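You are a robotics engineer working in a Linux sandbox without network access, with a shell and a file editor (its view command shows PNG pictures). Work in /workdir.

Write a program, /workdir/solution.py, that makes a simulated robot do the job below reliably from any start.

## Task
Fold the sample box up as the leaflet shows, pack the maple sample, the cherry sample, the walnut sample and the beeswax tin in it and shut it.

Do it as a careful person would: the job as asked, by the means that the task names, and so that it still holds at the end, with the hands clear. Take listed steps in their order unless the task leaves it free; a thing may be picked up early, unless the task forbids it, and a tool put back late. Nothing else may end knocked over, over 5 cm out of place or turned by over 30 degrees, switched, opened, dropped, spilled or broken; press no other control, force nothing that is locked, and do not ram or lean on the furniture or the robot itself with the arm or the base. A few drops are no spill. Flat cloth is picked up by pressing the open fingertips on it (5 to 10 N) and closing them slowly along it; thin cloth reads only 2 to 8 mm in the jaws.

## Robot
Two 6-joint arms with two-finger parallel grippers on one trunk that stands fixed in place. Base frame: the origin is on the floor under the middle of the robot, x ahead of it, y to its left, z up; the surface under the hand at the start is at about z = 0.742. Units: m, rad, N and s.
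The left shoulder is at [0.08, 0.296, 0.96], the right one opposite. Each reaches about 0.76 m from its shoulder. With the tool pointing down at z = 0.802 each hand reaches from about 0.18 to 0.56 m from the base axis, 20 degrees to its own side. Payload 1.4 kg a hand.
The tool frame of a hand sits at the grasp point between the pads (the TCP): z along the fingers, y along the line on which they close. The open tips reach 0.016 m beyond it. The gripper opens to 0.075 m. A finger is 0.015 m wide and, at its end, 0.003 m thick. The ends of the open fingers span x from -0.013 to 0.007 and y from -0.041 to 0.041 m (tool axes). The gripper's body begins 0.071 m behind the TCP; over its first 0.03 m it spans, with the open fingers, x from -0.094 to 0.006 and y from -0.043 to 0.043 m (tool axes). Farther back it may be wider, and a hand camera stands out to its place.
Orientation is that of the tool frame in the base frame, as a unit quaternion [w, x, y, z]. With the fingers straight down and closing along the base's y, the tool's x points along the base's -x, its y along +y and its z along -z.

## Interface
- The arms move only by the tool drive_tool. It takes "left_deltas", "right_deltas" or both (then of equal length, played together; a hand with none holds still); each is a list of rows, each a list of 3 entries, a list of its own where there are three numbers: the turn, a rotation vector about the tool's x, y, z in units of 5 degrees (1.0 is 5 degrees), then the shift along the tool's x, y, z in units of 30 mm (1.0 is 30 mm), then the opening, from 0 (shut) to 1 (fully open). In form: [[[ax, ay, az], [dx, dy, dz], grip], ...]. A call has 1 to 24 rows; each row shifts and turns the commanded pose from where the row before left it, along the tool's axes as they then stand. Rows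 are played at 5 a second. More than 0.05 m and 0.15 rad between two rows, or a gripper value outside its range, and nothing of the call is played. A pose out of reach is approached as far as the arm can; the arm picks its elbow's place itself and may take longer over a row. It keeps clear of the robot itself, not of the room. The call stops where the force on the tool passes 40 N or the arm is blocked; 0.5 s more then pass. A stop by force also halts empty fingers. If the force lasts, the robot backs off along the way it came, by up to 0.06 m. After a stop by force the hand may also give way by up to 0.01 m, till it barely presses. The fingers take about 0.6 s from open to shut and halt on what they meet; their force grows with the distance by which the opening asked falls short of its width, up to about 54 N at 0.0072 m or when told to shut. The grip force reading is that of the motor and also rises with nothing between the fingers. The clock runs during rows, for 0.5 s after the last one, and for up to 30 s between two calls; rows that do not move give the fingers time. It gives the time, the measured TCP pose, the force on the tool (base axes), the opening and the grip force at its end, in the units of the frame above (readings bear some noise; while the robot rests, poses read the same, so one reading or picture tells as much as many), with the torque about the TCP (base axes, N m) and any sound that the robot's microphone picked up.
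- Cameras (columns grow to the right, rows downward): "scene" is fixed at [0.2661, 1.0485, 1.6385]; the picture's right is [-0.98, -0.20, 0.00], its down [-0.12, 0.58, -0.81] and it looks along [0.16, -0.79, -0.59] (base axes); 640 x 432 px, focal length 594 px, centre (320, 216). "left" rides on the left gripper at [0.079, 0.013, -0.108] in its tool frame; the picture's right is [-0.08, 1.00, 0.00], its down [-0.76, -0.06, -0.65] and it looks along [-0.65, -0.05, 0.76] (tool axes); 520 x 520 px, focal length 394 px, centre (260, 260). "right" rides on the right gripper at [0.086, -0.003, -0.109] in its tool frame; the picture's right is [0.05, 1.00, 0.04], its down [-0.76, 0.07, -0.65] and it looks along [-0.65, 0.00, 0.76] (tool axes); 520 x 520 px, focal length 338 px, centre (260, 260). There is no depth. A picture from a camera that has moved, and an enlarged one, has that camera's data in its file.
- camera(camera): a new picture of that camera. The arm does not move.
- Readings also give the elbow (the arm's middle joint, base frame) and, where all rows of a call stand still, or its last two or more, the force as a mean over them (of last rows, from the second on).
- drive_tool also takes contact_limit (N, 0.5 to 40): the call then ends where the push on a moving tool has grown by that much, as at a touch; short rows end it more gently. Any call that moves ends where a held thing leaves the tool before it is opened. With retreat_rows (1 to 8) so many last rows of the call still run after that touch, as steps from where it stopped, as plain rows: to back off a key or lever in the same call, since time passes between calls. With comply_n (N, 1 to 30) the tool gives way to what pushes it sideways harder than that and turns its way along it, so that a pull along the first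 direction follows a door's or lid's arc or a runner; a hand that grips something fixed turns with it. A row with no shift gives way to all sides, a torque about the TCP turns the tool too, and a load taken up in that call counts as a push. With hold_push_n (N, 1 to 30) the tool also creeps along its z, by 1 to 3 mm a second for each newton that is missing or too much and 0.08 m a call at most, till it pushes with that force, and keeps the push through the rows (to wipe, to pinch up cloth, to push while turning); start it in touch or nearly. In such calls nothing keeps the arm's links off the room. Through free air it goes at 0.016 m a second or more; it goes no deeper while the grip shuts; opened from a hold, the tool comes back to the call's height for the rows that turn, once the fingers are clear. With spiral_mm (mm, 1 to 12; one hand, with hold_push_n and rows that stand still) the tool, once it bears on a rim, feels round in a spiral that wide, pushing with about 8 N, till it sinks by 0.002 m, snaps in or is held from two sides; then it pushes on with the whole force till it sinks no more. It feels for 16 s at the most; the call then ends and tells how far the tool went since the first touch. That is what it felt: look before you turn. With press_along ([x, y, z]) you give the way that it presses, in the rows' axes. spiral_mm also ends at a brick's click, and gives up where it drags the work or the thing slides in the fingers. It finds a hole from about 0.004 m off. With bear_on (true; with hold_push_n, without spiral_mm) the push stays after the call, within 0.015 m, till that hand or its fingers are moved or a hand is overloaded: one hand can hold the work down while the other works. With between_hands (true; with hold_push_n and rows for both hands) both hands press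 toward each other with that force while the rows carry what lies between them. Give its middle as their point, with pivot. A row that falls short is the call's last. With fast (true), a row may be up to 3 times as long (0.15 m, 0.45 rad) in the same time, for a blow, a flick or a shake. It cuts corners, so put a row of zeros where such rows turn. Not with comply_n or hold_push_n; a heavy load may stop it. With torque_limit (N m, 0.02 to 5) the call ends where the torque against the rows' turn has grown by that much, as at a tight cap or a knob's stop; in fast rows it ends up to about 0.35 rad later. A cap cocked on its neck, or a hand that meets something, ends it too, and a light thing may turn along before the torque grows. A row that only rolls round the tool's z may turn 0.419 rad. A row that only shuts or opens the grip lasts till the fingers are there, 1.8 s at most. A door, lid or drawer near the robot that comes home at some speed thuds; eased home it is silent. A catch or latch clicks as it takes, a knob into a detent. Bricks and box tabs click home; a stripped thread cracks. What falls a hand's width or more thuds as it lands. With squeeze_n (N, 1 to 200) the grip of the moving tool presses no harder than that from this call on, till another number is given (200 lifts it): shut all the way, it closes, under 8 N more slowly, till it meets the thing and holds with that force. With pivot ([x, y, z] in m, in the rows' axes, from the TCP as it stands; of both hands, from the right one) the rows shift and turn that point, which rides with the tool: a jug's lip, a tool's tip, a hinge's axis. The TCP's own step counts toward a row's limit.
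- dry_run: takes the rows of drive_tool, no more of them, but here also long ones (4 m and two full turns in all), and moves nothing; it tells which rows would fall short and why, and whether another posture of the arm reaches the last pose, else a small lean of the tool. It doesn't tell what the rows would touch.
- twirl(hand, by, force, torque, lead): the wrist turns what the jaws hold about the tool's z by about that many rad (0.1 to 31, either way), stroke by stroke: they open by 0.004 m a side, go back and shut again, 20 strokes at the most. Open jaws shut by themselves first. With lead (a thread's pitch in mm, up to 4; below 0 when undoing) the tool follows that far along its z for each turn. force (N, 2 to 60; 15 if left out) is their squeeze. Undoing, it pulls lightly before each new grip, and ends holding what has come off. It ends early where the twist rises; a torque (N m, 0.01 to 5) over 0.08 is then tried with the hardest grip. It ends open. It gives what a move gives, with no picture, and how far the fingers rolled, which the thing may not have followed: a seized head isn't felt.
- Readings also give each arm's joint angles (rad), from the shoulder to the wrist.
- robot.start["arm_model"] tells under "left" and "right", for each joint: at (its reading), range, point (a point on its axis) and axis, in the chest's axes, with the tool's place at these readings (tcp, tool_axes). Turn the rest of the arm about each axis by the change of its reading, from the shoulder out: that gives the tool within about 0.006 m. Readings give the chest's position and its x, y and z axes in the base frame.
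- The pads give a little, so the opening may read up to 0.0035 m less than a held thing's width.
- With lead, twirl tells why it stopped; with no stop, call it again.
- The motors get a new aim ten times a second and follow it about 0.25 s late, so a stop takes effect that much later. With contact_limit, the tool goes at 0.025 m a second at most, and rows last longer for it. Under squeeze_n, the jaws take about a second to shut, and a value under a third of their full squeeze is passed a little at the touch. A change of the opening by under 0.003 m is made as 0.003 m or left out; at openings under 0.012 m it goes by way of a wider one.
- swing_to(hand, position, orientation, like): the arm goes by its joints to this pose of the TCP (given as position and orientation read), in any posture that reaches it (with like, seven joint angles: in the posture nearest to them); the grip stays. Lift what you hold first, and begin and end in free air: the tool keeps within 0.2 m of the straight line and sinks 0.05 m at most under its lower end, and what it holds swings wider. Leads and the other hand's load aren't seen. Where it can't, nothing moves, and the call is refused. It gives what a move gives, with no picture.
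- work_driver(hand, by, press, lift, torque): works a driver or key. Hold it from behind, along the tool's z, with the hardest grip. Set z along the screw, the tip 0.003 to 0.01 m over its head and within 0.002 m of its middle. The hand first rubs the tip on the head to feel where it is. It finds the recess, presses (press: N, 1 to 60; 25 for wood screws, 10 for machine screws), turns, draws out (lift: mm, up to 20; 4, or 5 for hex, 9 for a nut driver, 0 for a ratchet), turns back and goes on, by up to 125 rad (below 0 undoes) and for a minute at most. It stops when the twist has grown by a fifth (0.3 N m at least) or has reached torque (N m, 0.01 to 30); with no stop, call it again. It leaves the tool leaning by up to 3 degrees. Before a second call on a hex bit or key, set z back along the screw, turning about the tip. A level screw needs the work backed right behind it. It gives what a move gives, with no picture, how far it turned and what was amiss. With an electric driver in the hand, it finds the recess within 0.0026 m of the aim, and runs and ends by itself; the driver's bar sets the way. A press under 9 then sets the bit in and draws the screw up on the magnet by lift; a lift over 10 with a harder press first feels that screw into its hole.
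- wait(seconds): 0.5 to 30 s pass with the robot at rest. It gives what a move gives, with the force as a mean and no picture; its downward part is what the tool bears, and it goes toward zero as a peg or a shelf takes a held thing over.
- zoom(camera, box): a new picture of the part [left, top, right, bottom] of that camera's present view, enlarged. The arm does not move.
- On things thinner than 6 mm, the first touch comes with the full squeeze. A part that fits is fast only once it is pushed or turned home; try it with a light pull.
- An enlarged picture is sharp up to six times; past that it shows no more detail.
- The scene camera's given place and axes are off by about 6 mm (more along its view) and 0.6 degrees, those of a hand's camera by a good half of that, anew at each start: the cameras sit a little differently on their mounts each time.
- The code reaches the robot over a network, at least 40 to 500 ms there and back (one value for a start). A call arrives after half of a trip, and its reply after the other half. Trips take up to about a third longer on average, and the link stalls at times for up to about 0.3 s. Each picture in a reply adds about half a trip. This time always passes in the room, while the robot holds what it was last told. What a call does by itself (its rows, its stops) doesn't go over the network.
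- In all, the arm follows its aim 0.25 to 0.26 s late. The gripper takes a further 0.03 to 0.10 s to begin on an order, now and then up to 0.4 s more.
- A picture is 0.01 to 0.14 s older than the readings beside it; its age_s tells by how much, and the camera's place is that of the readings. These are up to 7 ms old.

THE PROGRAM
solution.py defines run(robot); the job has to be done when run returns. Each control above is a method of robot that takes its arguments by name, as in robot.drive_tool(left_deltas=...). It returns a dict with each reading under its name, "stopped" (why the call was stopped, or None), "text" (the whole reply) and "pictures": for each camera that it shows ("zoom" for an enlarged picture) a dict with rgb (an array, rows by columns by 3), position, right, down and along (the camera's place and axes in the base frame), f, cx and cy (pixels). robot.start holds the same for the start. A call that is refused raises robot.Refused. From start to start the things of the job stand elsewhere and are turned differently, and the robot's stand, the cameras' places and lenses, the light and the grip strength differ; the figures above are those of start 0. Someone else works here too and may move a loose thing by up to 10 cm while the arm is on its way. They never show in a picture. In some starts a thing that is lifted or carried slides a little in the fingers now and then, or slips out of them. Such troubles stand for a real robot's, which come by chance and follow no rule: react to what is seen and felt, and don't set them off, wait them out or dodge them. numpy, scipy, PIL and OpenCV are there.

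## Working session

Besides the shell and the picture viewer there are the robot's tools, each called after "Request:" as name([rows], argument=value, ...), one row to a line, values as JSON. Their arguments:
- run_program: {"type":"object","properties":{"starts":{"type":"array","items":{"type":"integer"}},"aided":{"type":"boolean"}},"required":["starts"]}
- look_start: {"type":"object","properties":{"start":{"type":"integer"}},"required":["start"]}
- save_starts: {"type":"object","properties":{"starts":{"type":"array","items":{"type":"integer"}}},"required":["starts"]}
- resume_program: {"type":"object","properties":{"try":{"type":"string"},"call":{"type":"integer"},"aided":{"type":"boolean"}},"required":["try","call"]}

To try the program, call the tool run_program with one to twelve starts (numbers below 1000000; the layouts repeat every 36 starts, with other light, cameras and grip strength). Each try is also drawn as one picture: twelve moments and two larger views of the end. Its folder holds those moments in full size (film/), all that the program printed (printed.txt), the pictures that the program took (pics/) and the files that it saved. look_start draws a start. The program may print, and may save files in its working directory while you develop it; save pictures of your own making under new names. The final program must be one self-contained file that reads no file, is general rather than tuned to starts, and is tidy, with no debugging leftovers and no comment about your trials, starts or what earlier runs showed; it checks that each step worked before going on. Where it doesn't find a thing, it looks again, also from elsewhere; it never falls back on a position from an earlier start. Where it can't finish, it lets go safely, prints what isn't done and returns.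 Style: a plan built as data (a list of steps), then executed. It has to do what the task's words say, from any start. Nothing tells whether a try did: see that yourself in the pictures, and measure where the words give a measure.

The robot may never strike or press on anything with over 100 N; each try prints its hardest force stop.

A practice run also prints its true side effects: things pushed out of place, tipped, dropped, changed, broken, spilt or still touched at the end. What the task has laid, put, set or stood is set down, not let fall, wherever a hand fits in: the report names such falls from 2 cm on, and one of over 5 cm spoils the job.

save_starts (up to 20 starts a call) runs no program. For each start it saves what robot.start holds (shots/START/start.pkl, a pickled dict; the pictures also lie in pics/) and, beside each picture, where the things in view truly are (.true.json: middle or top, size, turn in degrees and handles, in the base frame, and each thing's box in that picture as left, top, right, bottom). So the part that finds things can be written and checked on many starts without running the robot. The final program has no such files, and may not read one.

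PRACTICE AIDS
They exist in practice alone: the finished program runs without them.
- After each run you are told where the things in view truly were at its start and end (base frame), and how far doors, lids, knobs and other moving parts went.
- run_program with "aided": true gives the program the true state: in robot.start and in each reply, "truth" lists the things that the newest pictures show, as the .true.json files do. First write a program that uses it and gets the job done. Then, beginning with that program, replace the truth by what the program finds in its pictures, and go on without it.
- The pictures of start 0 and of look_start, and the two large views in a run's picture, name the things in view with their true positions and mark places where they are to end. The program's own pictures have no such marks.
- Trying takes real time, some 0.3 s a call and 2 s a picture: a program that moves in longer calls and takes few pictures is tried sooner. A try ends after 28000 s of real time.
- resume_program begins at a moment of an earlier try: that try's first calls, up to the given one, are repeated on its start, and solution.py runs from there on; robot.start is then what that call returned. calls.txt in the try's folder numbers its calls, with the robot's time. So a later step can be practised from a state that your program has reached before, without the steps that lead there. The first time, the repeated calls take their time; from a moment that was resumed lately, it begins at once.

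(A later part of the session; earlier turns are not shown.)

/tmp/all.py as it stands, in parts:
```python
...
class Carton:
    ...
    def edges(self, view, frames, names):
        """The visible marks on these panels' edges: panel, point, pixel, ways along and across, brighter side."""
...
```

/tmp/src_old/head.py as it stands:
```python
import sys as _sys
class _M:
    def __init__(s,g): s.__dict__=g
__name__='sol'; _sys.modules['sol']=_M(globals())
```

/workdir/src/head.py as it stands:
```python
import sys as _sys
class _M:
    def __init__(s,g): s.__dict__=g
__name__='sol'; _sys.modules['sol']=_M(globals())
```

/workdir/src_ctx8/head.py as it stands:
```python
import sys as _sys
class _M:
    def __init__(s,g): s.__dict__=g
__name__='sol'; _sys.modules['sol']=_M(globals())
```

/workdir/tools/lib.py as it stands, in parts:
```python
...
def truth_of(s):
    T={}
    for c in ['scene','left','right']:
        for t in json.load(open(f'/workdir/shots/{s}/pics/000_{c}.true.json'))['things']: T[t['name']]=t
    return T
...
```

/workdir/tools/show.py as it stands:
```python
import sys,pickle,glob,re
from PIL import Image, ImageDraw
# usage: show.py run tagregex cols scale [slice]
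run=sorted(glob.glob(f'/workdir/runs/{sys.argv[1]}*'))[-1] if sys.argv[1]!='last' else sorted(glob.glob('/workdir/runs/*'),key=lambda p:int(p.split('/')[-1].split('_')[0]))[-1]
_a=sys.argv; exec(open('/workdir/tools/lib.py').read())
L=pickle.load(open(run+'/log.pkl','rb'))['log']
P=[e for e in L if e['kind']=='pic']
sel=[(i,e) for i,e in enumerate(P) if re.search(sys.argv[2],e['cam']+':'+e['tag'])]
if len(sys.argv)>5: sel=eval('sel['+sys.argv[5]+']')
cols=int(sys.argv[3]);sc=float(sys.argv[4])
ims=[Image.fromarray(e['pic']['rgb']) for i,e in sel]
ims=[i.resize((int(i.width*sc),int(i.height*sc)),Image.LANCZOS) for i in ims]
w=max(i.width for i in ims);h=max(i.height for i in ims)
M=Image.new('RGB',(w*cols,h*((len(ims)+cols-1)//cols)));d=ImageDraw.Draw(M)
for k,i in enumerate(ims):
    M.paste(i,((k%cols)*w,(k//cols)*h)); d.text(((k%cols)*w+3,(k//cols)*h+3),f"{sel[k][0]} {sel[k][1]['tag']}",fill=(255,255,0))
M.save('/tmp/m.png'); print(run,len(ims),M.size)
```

```bash
cd /workdir && cat src/carton.py src/space.py src/arm.py
```

```text
# ---------------------------------------------------------------- the box

def both_halves(*corners):
    return [(-u, v) for u, v in corners[::-1]] + list(corners)


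# The blank in mm; u across, v toward the lid. Name: (parent, point on the crease, way out from it, outline).
MIDDLE_PANELS = {
    "base": (None, (0, 0), (0, 1), both_halves((96.5, -81.5), (96.5, 81.5))),
    "front wall": ("base", (0, -81.5), (0, -1), both_halves((98, -132.5), (98, -81.5))),
    "wall top": ("front wall", (0, -132.5), (0, -1), both_halves((93.5, -139.5), (93.5, -132.5))),
    "inner wall": ("wall top", (0, -139.5), (0, -1), both_halves((91, -187.3), (93.5, -139.5))),
    "back wall": ("base", (0, 81.5), (0, 1), both_halves((96.7, 81.5), (96.7, 132.5))),
    "lid": ("back wall", (0, 132.5), (0, 1), both_halves((92, 132.5), (92, 285.5))),
    "flap": ("lid", (0, 285.5), (0, 1), both_halves((87.5, 285.5), (76, 328)))}
PAIRED_PANELS = {
    "side": ("base", (96.5, 0), (1, 0), [(96.5, -78), (147.5, -78), (147.5, 78), (96.5, 78)]),
    "front ear": ("side", (96.5, -78), (0, -1), [(99.5, -78), (99.5, -137), (135.5, -137), (145.5, -117), (145.5, -78)]),
    "back ear": ("side", (96.5, 78), (0, 1), [(99.5, 78), (99.5, 137), (135.5, 137), (145.5, 117), (145.5, 78)]),
    "wing": ("lid", (92, 209), (1, 0),
             [(92, 138.5), (103, 142), (115, 151.5), (126, 167), (135, 186), (135, 262), (92, 278.7)])}


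class Panel:
    """A stiff piece of the blank, in the flat blank's frame."""

    def __init__(self, parent, crease, out, outline, mirror=1):
        self.parent = parent
        self.crease, self.out = vec(mirror * crease[0], crease[1], 0) / 1000, vec(mirror * out[0], out[1], 0)
        self.axis = np.cross(self.out, EZ)
        self.corners = np.array([(mirror * u, v, 0) for u, v in outline]) / 1000
        self.length = np.max((self.corners - self.crease) @ self.out)
        normals, levels, marks, ways = [EZ, -EZ], [CARD / 2] * 2, [], []
        for a, b in zip(self.corners, np.roll(self.corners, -1, axis=0)):
            normal = unit(np.cross(b - a, EZ))
            normals.append(normal * np.sign(normal @ (a - self.corners.mean(axis=0))))
            levels.append(normals[-1] @ a)
            count = int(np.linalg.norm(b - a) / 0.0065)
            for share in (np.arange(count) + 0.5) / count:
                marks += [a + (b - a) * share + face * CARD / 2 * EZ for face in (1, -1)]
                ways += [unit(b - a)] * 2
        self.normals, self.levels, self.marks, self.ways = map(np.array, (normals, levels, marks, ways))


class Carton:
    """The box: where its base lies and how far each crease is bent, in degrees."""

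    def __init__(self, place):
        self.place = place
        self.near = 1 if place[0, 0] < 0 else -1
        self.panels = {name: Panel(*shape) for name, shape in MIDDLE_PANELS.items()}
        for word, mirror in (("near", self.near), ("far", -self.near)):
            for name, (parent, *shape) in PAIRED_PANELS.items():
                self.panels[f"{word} {name}"] = Panel(f"{word} side" if parent == "side" else parent, *shape, mirror)
        self.angles = dict.fromkeys(self.panels, 0.0)
        self.locked = set()

    def way(self, nearer, lidward, up):
        return self.place[:3, :3] @ vec(self.near * nearer, lidward, up)

    def at(self, nearer, lidward, up):
        """A point given in mm from the middle of the base."""
        return self.place[:3, 3] + self.way(nearer, lidward, up) / 1000

    def measure(self, point):
        """The reverse of at."""
        return apply(inverse(self.place), point) * (1000 * self.near, 1000, 1000)

    def frames(self, changes=None):
        angles, frames = {**self.angles, **(changes or {})}, {None: self.place}
        for name, panel in self.panels.items():
            frames[name] = frames[panel.parent] @ about(panel.crease, turn(panel.axis, angles[name]))
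        return frames

    def carried_by(self, *names):
        names = list(names)
        for other, panel in self.panels.items():
            if panel.parent in names:
                names.append(other)
        return names

    def solids(self):
        frames = self.frames()
        return [apply(frames[name], panel.corners) for name, panel in self.panels.items()]

    def corners(self):
        return np.vstack(self.solids())

    def blocks(self, changes=None, but=()):
        frames = self.frames(changes)
        return [Block(frames[name], panel.corners.min(axis=0) - CARD / 2 * EZ, panel.corners.max(axis=0) + CARD / 2 * EZ)
                for name, panel in self.panels.items() if name not in but]

    def trace(self, frames, eye, rays):
        """For each ray, the depth at which it meets the card, and what it meets: 2 a face, 1 a cut edge, 0 nothing."""
        depth, kind = np.full(len(rays), 9.0), np.zeros(len(rays), int)
        for name, panel in self.panels.items():
            slope = rays @ frames[name][:3, :3] @ panel.normals.T + 1e-12
            reach = (panel.levels - panel.normals @ apply(inverse(frames[name]), eye)) / slope
            entries = np.where(slope < 0, reach, -9.0)
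            entry = entries.max(axis=1)
            hit = (entry > 0) & (entry < np.where(slope > 0, reach, 9.0).min(axis=1)) & (entry < depth)
            depth[hit], kind[hit] = entry[hit], 1 + (entries[hit].argmax(axis=1) < 2)
        return depth, kind

    def edges(self, view, frames, names):
        """The visible marks on these panels' edges: panel, point, pixel, ways along and across, brighter side."""
        owners = np.concatenate([[name] * len(self.panels[name].marks) for name in names])
        points = np.vstack([apply(frames[name], self.panels[name].marks) for name in names])
        ways = np.vstack([self.panels[name].ways @ frames[name][:3, :3].T for name in names])
        pixels, depth = view.pixels(points), apply(inverse(view.place), points)[:, 2]
        along = view.pixels(points + 0.001 * ways) - pixels
        keep = view.shows(pixels) & (depth > 0.03) & (np.linalg.norm(along, axis=1) * depth > 3e-4 * view.f)
        owners, points, pixels, depth, along = (part[keep] for part in (owners, points, pixels, depth, along))
        across = along[:, ::-1] * (1, -1) / np.linalg.norm(along, axis=1, keepdims=True)
        (depth_a, kind_a), (depth_b, kind_b) = (
            self.trace(frames, view.place[:3, 3], view.rays(pixels + side * across)) for side in (-0.7, 0.7))
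        keep = (np.minimum(depth_a, depth_b) > depth - 0.004) & ((kind_a != kind_b) | (np.abs(depth_a - depth_b) > 0.012))
        return [part[keep] for part in (owners, points, pixels, along, across, np.sign(kind_a - kind_b))]

    def contrast(self, view, edges, offsets):
        """How much each mark looks like its edge at these offsets (pixels) across it."""
        _, _, pixels, along, across, sign = edges
        steps = np.concatenate([offsets - 1, offsets + 1])
        line = pixels[:, None] + across[:, None] * steps[:, None]
        before, after = np.split(sum(sample(view.brown, line + along[:, None] * run) for run in range(-3, 4)) / 7, 2, axis=1)
        change = (before - after) / (before + after + 20)
        return np.where(sign[:, None] == 0, np.abs(change), change * sign[:, None])

    def search(self, views, name, candidates, panels):
        """Sets a crease to the angle at which the pictures bear out these panels' edges best."""
        scores = -0.002 * np.abs(candidates - self.angles[name])
        for k, angle in enumerate(candidates):
            for view in views:
                edges = self.edges(view, self.frames({name: angle}), panels)
                if len(edges[0]):
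                    contrast = self.contrast(view, edges, np.arange(-2.0, 2.1)).max(axis=1)
                    scores[k] += np.sum(np.clip(contrast, 0, 0.11) - 0.065)
        self.angles[name] = float(candidates[np.argmax(np.convolve(np.pad(scores, 1, "edge"), [0.5, 1, 0.5], "valid"))])

    def shift(self, views, names, reach):
        """Moves the model over the table to where the pictures' card-coloured parts are."""
        frames, middle = self.frames(), self.at(0, 40, 0)
        step = max(0.003, reach / 15)
        steps = step * np.arange(-round(reach / step), round(reach / step) + 1)
        angles = 333 * steps
        moves = np.array([(x, y, 0) for x in steps for y in steps])
        scores = -0.1 * np.abs(angles)[:, None] - 40 * np.linalg.norm(moves, axis=1)
        for view in views:
            _, points, pixels, _, across, _ = self.edges(view, frames, names)
            inward = across * 2 * step * view.f / apply(inverse(view.place), points)[:, 2:]
            ahead, behind = (self.trace(frames, view.place[:3, 3], view.rays(pixels + k * inward))[1] > 0 for k in (1, -1))
            inward, points = (inward * np.where(ahead, 1, -1)[:, None])[ahead != behind], points[ahead != behind]
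            card = np.clip(view.warmth, -0.04, 0.14)
            for k, angle in enumerate(angles if len(points) else ()):
                pixels = view.pixels(apply(about(middle, turn(EZ, angle)), points) + moves[:, None])
                fit = sum(sample(card, pixels + run * inward) - sample(card, pixels - run * inward) for run in (0.4, 1))
                scores[k] += np.sum(np.where(view.shows(pixels), fit, 0.2), axis=1)
        k, move = np.unravel_index(scores.argmax(), scores.shape)
        self.place = pose(None, moves[move]) @ about(middle, turn(EZ, angles[k])) @ self.place

    def track(self, views, unsure, reach):
        """Finds the box again; unsure gives the span of angles in which to look for the creases that were worked."""
        sure = [name for name in self.panels if not any(name in self.carried_by(other) for other in unsure)]
        self.shift(views, sure, reach)
        if reach > 0.05:
            self.shift(views, sure, 0.021)
        self.refine(views, sure, (), (0.008, 0.005, 0.003, 0.002))
        for k, (name, (low, high)) in enumerate(unsure.items()):
            later = [moved for other in list(unsure)[k + 1:] for moved in self.carried_by(other)]
            self.search(views, name, np.arange(low, high + 1, 1.5), [moved for moved in self.carried_by(name) if moved not in later])
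        return self.refine(views, list(self.panels), unsure, (0.004, 0.003, 0.002, 0.0015))

    def refine(self, views, names, unsure, searches):
        """Fits place and angles to the edges. Tells for each panel how many marks fit and how many were looked for."""
        creases = list(self.panels)[1:]
        loose = [4 if name in unsure else 0.001 if name in self.locked else 0.3 if max(abs(self.angles[name]), self.angles[self.panels[name].parent]) < 1 else 0.8
                 for name in creases]
        spread = np.concatenate([[0.01, 0.01, 0.05], np.radians(loose)] + [
            np.repeat((0.004, 0.003) if view.camera == "scene" else (0.001, 0.005), 3) for view in views])
        total = np.zeros(len(spread))
        for search in searches:
            frames, rows, gaps, tally = self.frames(), [np.diag(1 / spread)], [-total / spread], {}
            for k, view in enumerate(views):
                edges = owners, points, pixels, _, across, _ = self.edges(view, frames, names)
                if not len(owners):
                    continue
                scale = view.f / apply(inverse(view.place), points)[:, 2]
                window = np.maximum(search * scale, 2.0)
                offsets = np.arange(-np.ceil(window.max()), np.ceil(window.max()) + 0.1, 0.25)
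                contrast = self.contrast(view, edges, offsets) * np.maximum(1 - 0.5 * (offsets / window[:, None]) ** 4, 0)
                gap, noise = offsets[contrast.argmax(axis=1)], np.maximum(0.0006 * scale, 0.7)
                weight = np.clip(contrast.max(axis=1) / 0.06 - 0.5, 0, 1) / (1 + (2 * gap / window) ** 2) / noise
                motions = [EX + 0 * points, EY + 0 * points, np.cross(EZ, points - self.place[:3, 3])]
                for name in creases:
                    panel, T = self.panels[name], frames[name]
                    motions.append(np.cross(T[:3, :3] @ panel.axis, points - apply(T, panel.crease))
                                   * np.isin(owners, self.carried_by(name))[:, None])
                for other in range(len(views)):
                    motions += [-(other == k) * (axis + 0 * points) for axis in np.eye(3)]
                    motions += [-(other == k) * np.cross(axis, points - view.place[:3, 3]) for axis in np.eye(3)]
                slopes = np.sum((view.pixels(points + 1e-5 * np.array(motions)) - pixels) * across, axis=2).T * 1e5
                rows.append(slopes * weight[:, None])
                gaps.append(gap * weight)
                fits = (contrast.max(axis=1) > 0.05) & (np.abs(gap) < 1.7 * noise)
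                for name in self.panels:
                    tally[name] = tally.get(name, 0) + vec(fits[owners == name].sum(), np.sum(owners == name))
            step = np.linalg.lstsq(np.vstack(rows), np.concatenate(gaps), rcond=None)[0]
            total += step
            self.place = pose(rot(EZ * step[2]) @ self.place[:3, :3], self.place[:3, 3] + (*step[:2], 0))
            for name, change in zip(creases, step[3:]):
                self.angles[name] += np.degrees(change)
            for view, change in zip(views, step[3 + len(creases):].reshape(-1, 6)):
                view.place = pose(rot(change[3:]) @ view.place[:3, :3], view.place[:3, 3] + change[:3])
        return {name: tally.get(name, vec(0, 0)) for name in self.panels}


# ---------------------------------------------------------------- free space

def hand_balls(gap, camera):
    """Balls (x, y, z, radius in the tool frame) that cover a hand and its camera."""
    half = gap / 2
    finger = [(-0.001, 0.0015, 0.012, 0.005), (-0.004, 0.002, 0.002, 0.009), (-0.008, 0.004, -0.014, 0.014),
              (-0.019, 0.004, -0.017, 0.012), (-0.008, 0.008, -0.034, 0.015), (-0.034, 0.008, -0.038, 0.016),
              (-0.008, 0.013, -0.062, 0.019), (-0.033, 0.013, -0.060, 0.018), (-0.058, 0.013, -0.063, 0.018),
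              (-0.082, 0.013, -0.070, 0.018)]
    balls = [(x, side * (half + y), z, r) for x, y, z, r in finger for side in (1, -1)]
    balls += [(x, y, -0.085, 0.026) for x in (-0.013, -0.044, -0.075) for y in (-0.026, 0.026)]
    balls += [(-0.044, 0, -0.115, 0.036), (-0.044, 0, -0.15, 0.036), (-0.044, 0, -0.185, 0.04), (-0.085, 0, -0.11, 0.02)]
    rod = vec(-0.02, 0, -0.125)
    balls += [(*(rod + (camera - rod) * share), 0.011) for share in (0.2, 0.4, 0.6, 0.8)]
    return np.array(balls + [(*(camera + vec(0.008, 0, -0.01)), 0.021)])


def arm_balls(arm, q, gap):
    """Balls (base frame) that cover an arm from the shoulder to the fingertips."""
    T, points, axes = arm.frames(q)
    hand = np.vstack([hand_balls(gap, arm.mount[:3, 3]), arm.held])
    hand[:, :3] = apply(T, hand[:, :3])
    forearm = points[2] + rot(-axes[2] * 1.33) @ unit(points[3] - points[2]) * 0.06
    links = [(*(a + (b - a) * share), radius) for a, b, count, radius in
             ((points[1], points[2], 6, 0.046), (forearm, points[3], 7, 0.041), (points[3], points[4], 3, 0.042))
             for share in np.linspace(0, 1, count)]
    return np.vstack([hand, links[1:]])


class Block:
    """An obstacle: a cuboid given by its pose and its extent in that frame."""

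    def __init__(self, place, low, high):
        self.into = inverse(place)
        self.middle, self.half = (vec(*high) + low) / 2, (vec(*high) - low) / 2

    def clearance(self, balls):
        beyond = np.abs(apply(self.into, balls[:, :3]) - self.middle) - self.half
        return np.min(np.linalg.norm(np.maximum(beyond, 0), axis=1) + np.minimum(beyond.max(axis=1), 0) - balls[:, 3])


class Balls:
    """An obstacle made of balls."""

    def __init__(self, balls):
        self.balls = balls

    def clearance(self, balls):
        return np.min(cdist(balls[:, :3], self.balls[:, :3]) - balls[:, 3:] - self.balls[:, 3])


def floor(level):
    """The obstacle that fills everything ahead of the robot up to a level."""
    return Block(np.eye(4), (0.1, -2, 0), (2, 2, level))


TRUNK = [Block(np.eye(4), (-0.2, -0.41, 0.798), (0.16, 0.41, 0.86)),
         Block(np.eye(4), (-0.12, -0.06, 0.0), (0.03, 0.06, 1.6))]


def find_way(arm, goal, gap, obstacles, wish=0.025):
    """Motor angles to pass through from the arm's aim to a goal, clear of the obstacles; None if there's no way."""
    def room(q):
        balls = arm_balls(arm, q, gap)
        return min(obstacle.clearance(balls) for obstacle in obstacles)

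    start = arm.aim
    ends = [(q, min(wish, room(q) - 0.002)) for q in (start, goal)]

    def free(q):
        return room(q) > min([wish] + [least + 0.04 * np.abs(q - end).max() for end, least in ends])

    def straight(a, b):
        shares = np.linspace(0, 1, 2 + int(np.abs(b - a) @ vec(1, 1, 1, 0.6, 0.5, 0.35) / 0.05))[1:]
        return all(free(a + (b - a) * share) for share in random.permutation(shares))

    random = np.random.default_rng(0)
    if straight(start, goal):
        return [goal]
    trees = [[(start, None)], [(goal, None)]]
    for attempt in range(1500):
        tree, other = trees[attempt % 2], trees[1 - attempt % 2]
        spread = min(1.0, 0.2 + attempt / 150) * vec(0.5, 0.6, 0.6, 0.7, 0.6, 0.7)
        aim = start + (goal - start) * random.uniform() + random.normal(size=6) * spread - vec(0, 0.2, 0, 0, 0, 0)
        near = min(tree, key=lambda node: np.abs(node[0] - aim).sum())
        q = near[0] + (aim - near[0]) * random.choice([0.25, 0.5, 1.0])
        q = np.clip(q, arm.chain.low + SAFE_FROM_LOW, arm.chain.high - SAFE_FROM_HIGH)
        if not straight(near[0], q):
            continue
        tree.append((q, near))
        for link in (other[0], min(other, key=lambda node: np.abs(node[0] - q).sum())):
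            if straight(q, link[0]):
                halves = []
                for node in (tree[-1], link)[::1 - 2 * (attempt % 2)]:
                    halves.append([])
                    while node:
                        halves[-1].append(node[0])
                        node = node[1]
                stops, way = halves[0][::-1] + halves[1], []
                while len(stops) > 1:
                    stops = stops[next(k for k in range(len(stops) - 1, 0, -1) if k == 1 or straight(stops[0], stops[k])):]
                    way.append(stops[0])
                return way
    return None


SAFE_FROM_LOW = vec(0.1, 0.3, 0.35, 0.1, 0.3, 0.05)
SAFE_FROM_HIGH = vec(0.1, 0.1, 0.3, 0.06, 0.3, 0.05)


# ---------------------------------------------------------------- arms

# Kinds of error between an arm's readings and its true place: slots and usual size.
OFFSET, GAIN, SAG, PLAY, FOOT, MOUNT, LENGTH = (slice(6 * k, 6 * k + 6) for k in range(7))
ERROR_SPREAD = np.concatenate([
    np.radians([1.0, 1.0, 1.0, 2.5, 2.5, 2.5]),
    [0.006] * 6,
    np.radians([0.01, 0.08, 0.08, 0.3, 0.3, 0.01]),
    np.radians([0.05, 0.01, 0.01, 0.08, 0.08, 0.08]),
    [0.005] * 3, np.radians([1.0, 1.2, 0.3]),
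    [0.003] * 3, np.radians([0.4] * 3),
    [0.003] * 6])
ERROR_USUAL = np.zeros(len(ERROR_SPREAD))
ERROR_USUAL[SAG] = np.radians([0, 0.05, 0.05, 0.25, 0.25, 0])
ERROR_USUAL[PLAY] = np.radians([0.13, 0, 0, 0.12, 0.12, 0.05])
LINK_WEIGHTS = vec(0, 14, 10, 4.5, 4, 7)
CARRIES = np.triu(np.ones((6, 6)))
STIFFNESS = vec(80, 80, 80, 10, 10, 10)
FLEX = np.radians([0.05, 0.05, 0.05, 0.25, 0.25, 0.25])
FRICTION = vec(0.4, 0.6, 0.6, 0.06, 0.06, 0.06)
DEAD_BAND = 0.004


class Arm:
    """One arm: where its tool truly is for given motor angles, and the reverse."""

    def __init__(self, start, hand):
        self.hand = hand
        self.side = 1 if hand == "left" else -1
        self.chain = Chain(start, hand)
        self.errors = ERROR_USUAL.copy()
        self.mount = inverse(read_pose(start, hand)) @ camera_pose(start["pictures"][hand])
        self.sent = read_pose(start, hand)
        self.aim = self.chain.solve(self.sent, read_joints(start, hand))[0]
        self.grip = min(1.0, start[hand + "_finger_gap"] / 0.0745)
        self.load, self.drift = np.zeros(6), np.zeros(6)
        self.held = np.zeros((0, 4))
        self.adrift = False

    def restart(self, q):
        """Takes these motor angles for the command, after the robot has set it by itself."""
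        self.aim, self.sent, self.load, self.adrift = q, self.chain.forward(q), np.zeros(6), True

    def frames(self, q, errors=None, swing=0.0):
        """True pose of the tool, true joint points and axes."""
        e = self.errors if errors is None else errors
        T, points, axes = self.chain.frames(q)
        middles = (points + np.vstack([points[1:], apply(T, (-0.04, 0, -0.05))])) / 2
        lever = CARRIES @ (middles * LINK_WEIGHTS[:, None]) - points * (CARRIES @ LINK_WEIGHTS)[:, None]
        load = lever[:, 0] * axes[:, 1] - lever[:, 1] * axes[:, 0]
        lean = np.tanh(load / 0.05)
        lean[0] = -swing
        bent = q + e[OFFSET] + e[GAIN] * (q - vec(0.5, 0.6, 1.4, 1, 1.5, 0)) + e[SAG] * load + e[PLAY] * lean
        T, points, axes = self.chain.frames(bent)
        T[:3, 3] += e[LENGTH] @ np.diff(np.vstack([points, T[:3, 3]]), axis=0)
        foot = about(points[0], rot(e[FOOT][3:]))
        foot[:3, 3] += e[FOOT][:3]
        return foot @ T, apply(foot, points), axes @ foot[:3, :3].T

    def tool(self, q):
        return self.frames(q)[0]

    def beyond(self, q, load):
        """The motor angles to ask for so that the soft joints stay at q while the tool exerts a load."""
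        return q + self.chain.jacobian(q)[1].T @ load * (1 / STIFFNESS + FLEX)

    def short_of(self, q):
        """The motor angles that would give the same pose as these without the present load."""
        return q - self.chain.jacobian(q)[1].T @ self.load * FLEX

    def camera_on_tool(self, errors=None):
        e = (self.errors if errors is None else errors)[MOUNT]
        return self.mount @ pose(rot(e[3:]), e[:3])

    def solve(self, goal, seed, margin=0.02):
        """Motor angles that bring the tool truly to the pose, and what is left over (m)."""
        q, miss = np.array(seed, float), 0.0
        for _ in range(4):
            before = q
            q, miss = self.chain.solve(goal @ inverse(self.tool(q)) @ self.chain.forward(q), q, margin)
            if np.abs(q - before).max() < 4e-3:
                break
        return q, miss
```

```bash
cd /workdir && python3 tools/show.py 093 under 1 1; cat tools/plans.py; cat mk out
```

```text
/workdir/runs/093_start39 1 (520, 520)
exec(open('/workdir/tools/lib.py').read()); exec('def tell'+open('/workdir/src/dev.py').read().split('def tell')[1].split('\ndef ')[0])
class Stop(Exception): pass
def stop(*a,**k): raise Stop
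STATES=[{'near side':88,'near front ear':-20,'near back ear':-20},{'far side':90,'far front ear':-37,'far back ear':-37},{'far front ear':82},{'near front ear':82},dict.fromkeys((*ROLLED,'far front ear','near front ear','near side'),90),{'far back ear':82},{'near back ear':82},{'near wing':97},{'far wing':97},{'flap':72}]
def staged(k,front,x=0.4,yaw=0):
    job=load_job('076/s3'); job.items={}
    for a in job.rig.arms.values(): a.errors=ERROR_USUAL.copy(); a.adrift=False
    job.carton.place=job.workplace(front); job.carton.place[0,3]=x; job.carton.place=job.carton.place@pose(turn(EZ,yaw))
    for s in STATES[:k]: job.carton.angles.update(s)
    job.approach=job.travel=stop; return job
def attempt(job,action,*args):
    t=time.time()
    try: action(job,*args)
    except Stop: pass
    except Failure as e: print('   FAIL',e)
    return time.time()-t
if _name=='__main__' and len(sys.argv)>1:
  for k in eval(sys.argv[1]):
    words,action,*args=PLAN[k+4]
    for front in eval(sys.argv[2]):
        print(words,front); t=attempt(staged(k,*np.atleast_1d(front)),action,*args)
        if t>8: print('   %.0f s'%t)
#!/bin/bash
cd /workdir/src; cat head.py $(cat ORDER) dev.py ../exp/$1.py > ../solution.py; date; [ -n "$2" ] && python3 ../tools/dry.py $3
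true
#!/bin/bash
date; d=$(ls -d /workdir/runs/* | sort -V | tail -1); echo $d; cut -c1-${2:-220} $d/printed.txt | head -n -1 | tail -${1:-80}
```

View /tmp/m.png

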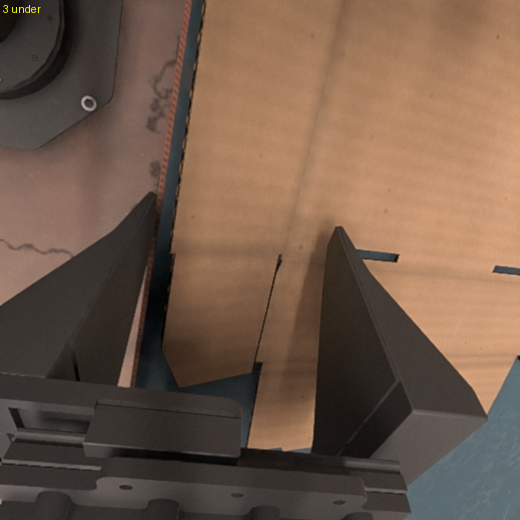

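```bash
cd /workdir && cat tools/lib.py | head -60; ls shots | head -50; python3 - <<'E'
import json,glob,pickle,numpy as np
ed=pickle.load(open('tools/edges.pkl','rb'))
print(type(ed), list(ed.items())[:2] if isinstance(ed,dict) else ed[:2])
f=glob.glob('shots/3/pics/*scene*.true.json')[0]
for t in json.load(open(f)): 
    if 'sample box ' not in t['name']: print(t)
E
```

```text
import pickle,glob,json,time,sys
_name=__name__; exec(open('/workdir/src/head.py').read())
_src=''.join(open(f'/workdir/src/{_f}').read() for _f in open('/workdir/src/ORDER').read().split()); open('/tmp/all.py','w').write(_src); exec(compile(_src,'/tmp/all.py','exec'))
sys.modules['sol']=sys.modules['__main__']
np.set_printoptions(precision=2,suppress=True,linewidth=200)
def truth_of(s):
    T={}
    for c in ['scene','left','right']:
        for t in json.load(open(f'/workdir/shots/{s}/pics/000_{c}.true.json'))['things']: T[t['name']]=t
    return T
class Fake:
    def __init__(s,start): s.start=start
def start_of(s): return pickle.load(open(f'/workdir/shots/{s}/start.pkl','rb'))
class Kinematic:
    """Stand-in robot: perfect tracking, no pictures."""
    Refused=RuntimeError
    def __init__(s,start,last=None):
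        s.start=start; s.r=dict(last or start); s.ch={h:Chain(start,h) for h in HANDS}; s.T={h:read_pose(s.r,h) for h in HANDS}; s.q={h:read_joints(s.r,h) for h in HANDS}; s.trace=[]
    def drive_tool(s,**kw):
        r=dict(s.r); n=0
        for h in HANDS:
            for a,d,g in kw.get(h+'_deltas',[]):
                a=np.radians(5)*np.array(a); d=0.03*np.array(d); assert np.linalg.norm(a)<=0.15 and np.linalg.norm(d)<=0.05,(a,d)
                s.T[h]=s.T[h]@pose(rot(a),d); s.q[h],e=s.ch[h].solve(s.T[h],s.q[h]); r[h+'_finger_gap']=g*0.075
                n=len(kw[h+'_deltas'])
            r[h+'_position']=s.T[h][:3,3]; r[h+'_orientation']=np.roll(Rotation.from_matrix(s.T[h][:3,:3]).as_quat(),1); r[h+'_joint angles']=np.insert(s.q[h],2,0); r[h+'_mean force']=[0,0,0]
        r['clock']+=n*0.2+0.8; s.r=r; return r
from PIL import Image, ImageDraw
def tname(c,n):
    n=n.replace('near','right' if c.near>0 else 'left').replace('far','left' if c.near>0 else 'right')
    return n.replace('wing','lid wing').replace('flap','lid flap')
def overlay(c,v,sc=1.0,txt=''):
    im=Image.fromarray(v.rgb.astype(np.uint8)); im=im.resize((int(im.width*sc),int(im.height*sc)),Image.LANCZOS); d=ImageDraw.Draw(im)
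    e=c.edges(v,c.frames(),c.panels)
    for p,s in zip((e[2]+.5)*sc-.5,e[5]): d.rectangle([p[0]-.5,p[1]-.5,p[0]+.6,p[1]+.6],fill=(0,255,0) if s else (0,255,255))
    d.text((3,3),txt,fill='yellow'); return im
def montage(ims,cols,path='/tmp/m.png'):
    w=max(i.width for i in ims);h=max(i.height for i in ims); M=Image.new('RGB',(w*cols,h*((len(ims)+cols-1)//cols)))
    for k,i in enumerate(ims): M.paste(i,((k%cols)*w,(k//cols)*h))
    M.save(path)
import copy
def rundir(r): return sorted(glob.glob('/workdir/runs/%s*'%('' if r=='last' else r)),key=lambda p:int(p.split('/')[-1].split('_')[0]))[-1]
def load_log(r): return pickle.load(open(rundir(r)+'/log.pkl','rb'))['log']
def load_job(p): r,n=p.split('/'); j,n,st=pickle.load(open(rundir(r)+'/ck_%s.pkl'%n,'rb')); j.rig.robot=Fake(st); j.__dict__.update({**Job(Fake(st)).__dict__,**j.__dict__}); return j
def mm(job,p): return (apply(inverse(job.carton.place),p)*1000*(job.carton.near,1,1)).round(1)
def dirn(job,f): return (job.carton.place[:3,:3].T@f*(job.carton.near,1,1)).round(1)
def explain(job,hand,poses,gap=0.0,but=(),avoid=(),fingers=6):
    arm=job.rig.arms[hand]; ps=job.postures(hand,poses)
    if ps is None: return 'out of reach'
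    B=[arm_balls(arm,q,gap) for q in ps]; names=['table']+[n for n in job.carton.panels if n not in but]+list(job.items)
    low={n:min(t.clearance(b[fingers:]) for b in B) for n,t in zip(names,job.low_things(but))}; n=min(low,key=low.get)
    return 'lim %.1f high %.0f avoid %.0f low %s %.0f q3 %.0f'%(min(min(np.min((q-arm.chain.low)/SAFE_FROM_LOW),np.min((arm.chain.high-q)/SAFE_FROM_HIGH)) for q in ps),1000*min(t.clearance(b) for t in TRUNK+job.leaflet for b in B),1000*min([t.clearance(b) for t in avoid for b in B]+[1]),n,1000*low[n],np.degrees(min(q[2] for q in ps)))
0
1
10
11
12
13
14
15
16
17
18
19
2
20
21
22
23
24
25
26
27
28
29
3
30
31
32
33
34
35
3603
38
4
48
5
6
7
8
9
<class 'dict'> [(0, (np.float64(0.0700000000000004), np.float64(0.3440000000000002))), (1, (np.float64(-0.04999999999999971), np.float64(0.2340000000000001)))]Traceback (most recent call last):
  File "<stdin>", line 6, in <module>
TypeError: string indices must be integers, not 'str'
```

```bash
cd /workdir && cat src/items.py
```

```text
# ---------------------------------------------------------------- the table and the things on it

CELL = 0.004
GROUND = np.stack(np.meshgrid(np.arange(0.08, 1.0, CELL), np.arange(-0.8, 0.8, CELL), 0.0, indexing="ij"), -1)[:, :, 0]
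SAMPLES = ("maple sample", "cherry sample", "walnut sample")
TIN = "beeswax tin"


def disc(diameter):
    return cv2.getStructuringElement(cv2.MORPH_ELLIPSE, (int(diameter / CELL) | 1,) * 2)


def cells(points):
    """Row and column in GROUND under these points."""
    return np.clip(np.round((points[..., :2] - GROUND[0, 0, :2]) / CELL), 0, vec(*GROUND.shape[:2]) - 1).astype(np.int32)


def largest_patch(mask, least_width):
    mask = cv2.morphologyEx(mask.astype(np.uint8), cv2.MORPH_OPEN, disc(least_width))
    _, labels = cv2.connectedComponents(mask)
    return labels == 1 + np.argmax(np.bincount(labels.ravel(), minlength=2)[1:])


def cells_within(points):
    """Mask of the cells inside the convex hull of these points."""
    mask = np.zeros(GROUND.shape[:2], np.uint8)
    return cv2.fillConvexPoly(mask, cv2.convexHull(np.ascontiguousarray(cells(points)[:, ::-1])), 1)


class Tabletop:
    """A map of the table: how far each place is from its rim and from the leaflet, which is an obstacle."""

    def __init__(self, views, level, blank):
        bare, other = np.zeros((2, *GROUND.shape[:2]))
        for view in views:
            pixels = view.pixels(GROUND + level * EZ)
            shown, cold = view.shows(pixels), sample(view.warmth, pixels) < -0.075
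            bare, other = bare + (shown & cold), other + (shown & ~cold)
        card = cv2.dilate(cells_within(apply(blank, outline_samples()[0])), disc(0.02)) > 0
        table = largest_patch((bare > other) | card, 0.03) & ~card
        if not table.any():
            raise Failure("the table isn't seen")
        table = cells_within(GROUND[table])
        self.from_rim = cv2.distanceTransform(table, cv2.DIST_L2, 5) * CELL
        leaflet = largest_patch((table > 0) & ~card & (4 * bare < other), 0.05)
        self.from_leaflet = cv2.distanceTransform(np.uint8(~leaflet), cv2.DIST_L2, 5) * CELL - 0.01
        self.top = level + 0.3

    def room(self, points):
        """How far the bare table reaches round all of these points."""
        return np.min(np.minimum(self.from_rim[tuple(cells(points).T)], self.from_leaflet[tuple(cells(points).T)]))

    def clearance(self, balls):
        aside = self.from_leaflet[tuple(cells(balls).T)]
        return np.min(np.hypot(np.maximum(aside, 0), np.maximum(balls[:, 2] - self.top, 0)) - balls[:, 3])


class Item:
    """A thing to pack: a sample or the round tin, with the pose of the middle of its underside."""

    def __init__(self, is_round, place):
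        self.is_round, self.place = is_round, place
        self.usual = vec(0.05, 0.05, 0.019) if is_round else vec(0.1, 0.04, 0.018)
        self.size = self.usual
        self.quality, self.colour = 0.0, np.ones(3)

    def block(self):
        return Block(self.place, self.size * (-0.5, -0.5, 0), self.size * (0.5, 0.5, 1))

    def balls(self, place=None):
        """Balls that about cover it."""
        spots = [(0, 0)] if self.is_round else [(x, y) for x in (-0.4, -0.13, 0.13, 0.4) for y in (-0.25, 0.25)]
        spots += [(0.28 * cosd(angle), 0.28 * sind(angle)) for angle in range(0, 360, 60) if self.is_round]
        points = apply(self.place if place is None else place, np.array([(x, y, 0.7) for x, y in spots]) * self.size)
        return np.column_stack([points, np.full(len(points), 0.0125)])

    def corners(self, place=None):
        shares = np.array(list(itertools.product((-0.5, 0.5), (-0.5, 0.5), (0, 1))))
        return apply(self.place if place is None else place, shares * self.size)

    def distance(self, other):
        return np.linalg.norm(self.place[:2, 3] - other.place[:2, 3])

    def rim(self):
        """Marks round the top, as shares of its size, and the way outward at each."""
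        if self.is_round:
            out = np.array([(cosd(angle), sind(angle), 0) for angle in range(0, 360, 9)])
            return out / 2 + EZ, out
        marks = [(side * way / 2 + run * np.cross(EZ, way) + EZ, side * way) for way, count in ((EX, 8), (EY, 14))
                 for side in (1, -1) for run in np.linspace(-0.42, 0.42, count)]
        return map(np.array, zip(*marks))

    def fit(self, view):
        """Fits place and size to the edges in a picture, and notes how well that went and the top's colour."""
        marks, out = self.rim()
        eye = apply(inverse(self.place), view.place[:3, 3])
        facing = (np.sum((eye - marks * self.size) * out, axis=1) > 0.15 * eye[2]) & (not self.is_round)
        marks, out = np.vstack([marks, marks[facing] - EZ]), np.vstack([out, out[facing]])

        def placed(step):
            return nudged(self.place, vec(step[0], step[1], 0, 0, 0, step[2] / 0.04)), self.usual * (1 + step[3] / 0.04)

        def contrast(step, widths):
            place, size = placed(step)
            pixels = view.pixels(apply(place, (marks * size)[:, None] + out[:, None] * np.outer((1, -1), widths).reshape(-1, 1)))
            outer, inner = np.split(sample(view.smooth, pixels), 2, axis=1)
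            change = np.linalg.norm((outer - inner) / (outer + inner + 20), axis=2)
            return np.tanh(change / 0.2).mean(axis=1)[view.shows(pixels).all(axis=1)]

        step = np.zeros(4)
        for width in (0.003, 0.0015, 0.0007, 0.0003):
            moves = [vec(*move) * width for move in itertools.product((0, -1, 1), repeat=4) if np.count_nonzero(move) < 3]
            for _ in range(6):
                options = [step + move for move in moves if abs(step[3] + move[3]) < 0.006 and not (self.is_round and move[2])]
                best = int(np.argmax([contrast(option, (0.0008, 0.001 + width, 0.001 + 2 * width)).sum() for option in options]))
                step = options[best]
                if best == 0:
                    break
        self.quality = np.sum(contrast(step, (0.002,)) > 0.3) / len(marks)
        self.place, self.size = placed(step)
        top, around = (np.median(sample(view.smooth, view.pixels(apply(self.place, marks * self.size + out * run))), axis=0)
                       for run in (-0.007, 0.02))
        self.colour = top / (around + 5)


def spot_items(view, level):
    """The samples and tins that a picture shows lying on the table."""
    pixels = view.pixels(GROUND + (level + 0.012) * EZ)
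    shown, warmth = view.shows(pixels), sample(view.warmth, pixels)
    shown &= np.linalg.norm(GROUND[..., :2] - view.place[:2, 3], axis=-1) < 2 * (view.place[2, 3] - level)
    warm, cold = (np.float32(shown * np.clip(share, 0, 1)) for share in ((warmth + 0.07) / 0.07, (-0.03 - warmth) / 0.05))
    offsets = np.stack(np.meshgrid(*[np.arange(-22, 23) * CELL] * 2, indexing="ij"), -1)
    found = []
    for is_round, headings in ((False, range(0, 180, 10)), (True, (0,))):
        scores = []
        for heading in headings:
            beyond = (np.linalg.norm(offsets, axis=-1) - 0.025 if is_round else
                      np.max(np.abs(offsets @ turn(EZ, heading)[:2, :2]) - (0.05, 0.02), axis=-1))
            inside, ring = (cv2.filter2D(values, -1, np.float32(kernel / kernel.sum())) for values, kernel in
                            ((warm, beyond < -0.003), (cold, np.abs(beyond - 0.013) < 0.008)))
            scores.append(np.where(inside > 0.8, 2 * inside + ring - 2, 0))
        best, heading = np.max(scores, axis=0), np.argmax(scores, axis=0)
        while best.max() > 0.55:
            at = np.unravel_index(best.argmax(), best.shape)
            item = Item(is_round, pose(turn(EZ, headings[heading[at]]), GROUND[at] + level * EZ))
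            item.fit(view)
            best[np.linalg.norm(GROUND - GROUND[at], axis=-1) < 0.035] = 0
            yellow = item.colour[1] > 1.5 * item.colour[2]
            if item.quality > 0.7 and (yellow or not is_round) and all(
                    other.block().clearance(item.balls()) > -0.012 for other in found):
                item.quality -= np.linalg.norm(view.place[:3, 3] - item.place[:3, 3]) / view.f * 100
                found.append(item)
    return found
```

```bash
cd /workdir && python3 - <<'E'
exec(open('tools/lib.py').read())
ed=pickle.load(open('tools/edges.pkl','rb'))
T=truth_of(3); print([ (n,t) for n,t in T.items() if 'sample' not in n and 'tin' not in n])
for s in range(36):
    T=truth_of(s); L=[t for n,t in T.items() if 'leaflet' in n]; b=T.get('sample box')
    print(s,'edge %.3f'%ed[s][1], 'box',b['centre'][:2] if b else None, [(t.get('centre',t.get('top')),t.get('yaw')) for t in L])
E
```

```text
[]
0 edge 0.344 box [0.548, -0.035] []
1 edge 0.234 box [0.441, 0.011] []
2 edge 0.240 box [0.441, -0.019] []
3 edge 0.252 box [0.487, -0.193] []
4 edge 0.214 box [0.48, -0.012] []
5 edge 0.212 box [0.446, -0.059] []
6 edge 0.218 box [0.48, 0.038] []
7 edge 0.294 box [0.484, 0.225] []
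8 edge 0.242 box [0.418, -0.047] []
9 edge 0.276 box [0.469, 0.008] []
10 edge 0.198 box [0.428, -0.24] []
11 edge 0.210 box [0.358, 0.007] []
12 edge 0.288 box [0.47, 0.077] []
13 edge 0.236 box [0.386, 0.07] []
14 edge 0.204 box [0.443, 0.086] []
15 edge 0.242 box [0.42, 0.067] []
16 edge 0.244 box [0.481, 0.138] []
17 edge 0.308 box [0.458, -0.133] []
18 edge 0.258 box [0.407, 0.1] []
19 edge 0.212 box [0.365, -0.087] []
20 edge 0.250 box [0.436, 0.103] []
21 edge 0.252 box [0.48, 0.195] []
22 edge 0.254 box [0.416, -0.013] []
23 edge 0.198 box [0.413, 0.062] []
24 edge 0.202 box [0.335, 0.054] []
25 edge 0.284 box [0.422, 0.059] []
26 edge 0.188 box [0.355, 0.128] []
27 edge 0.260 box [0.387, 0.259] []
28 edge 0.248 box [0.515, 0.024] []
29 edge 0.296 box [0.495, -0.092] []
30 edge 0.228 box [0.374, 0.158] []
31 edge 0.240 box [0.47, -0.13] []
32 edge 0.210 box [0.388, -0.053] []
33 edge 0.262 box [0.4, 0.123] []
34 edge 0.280 box [0.446, 0.095] []
35 edge 0.180 box [0.337, 0.087] []
```

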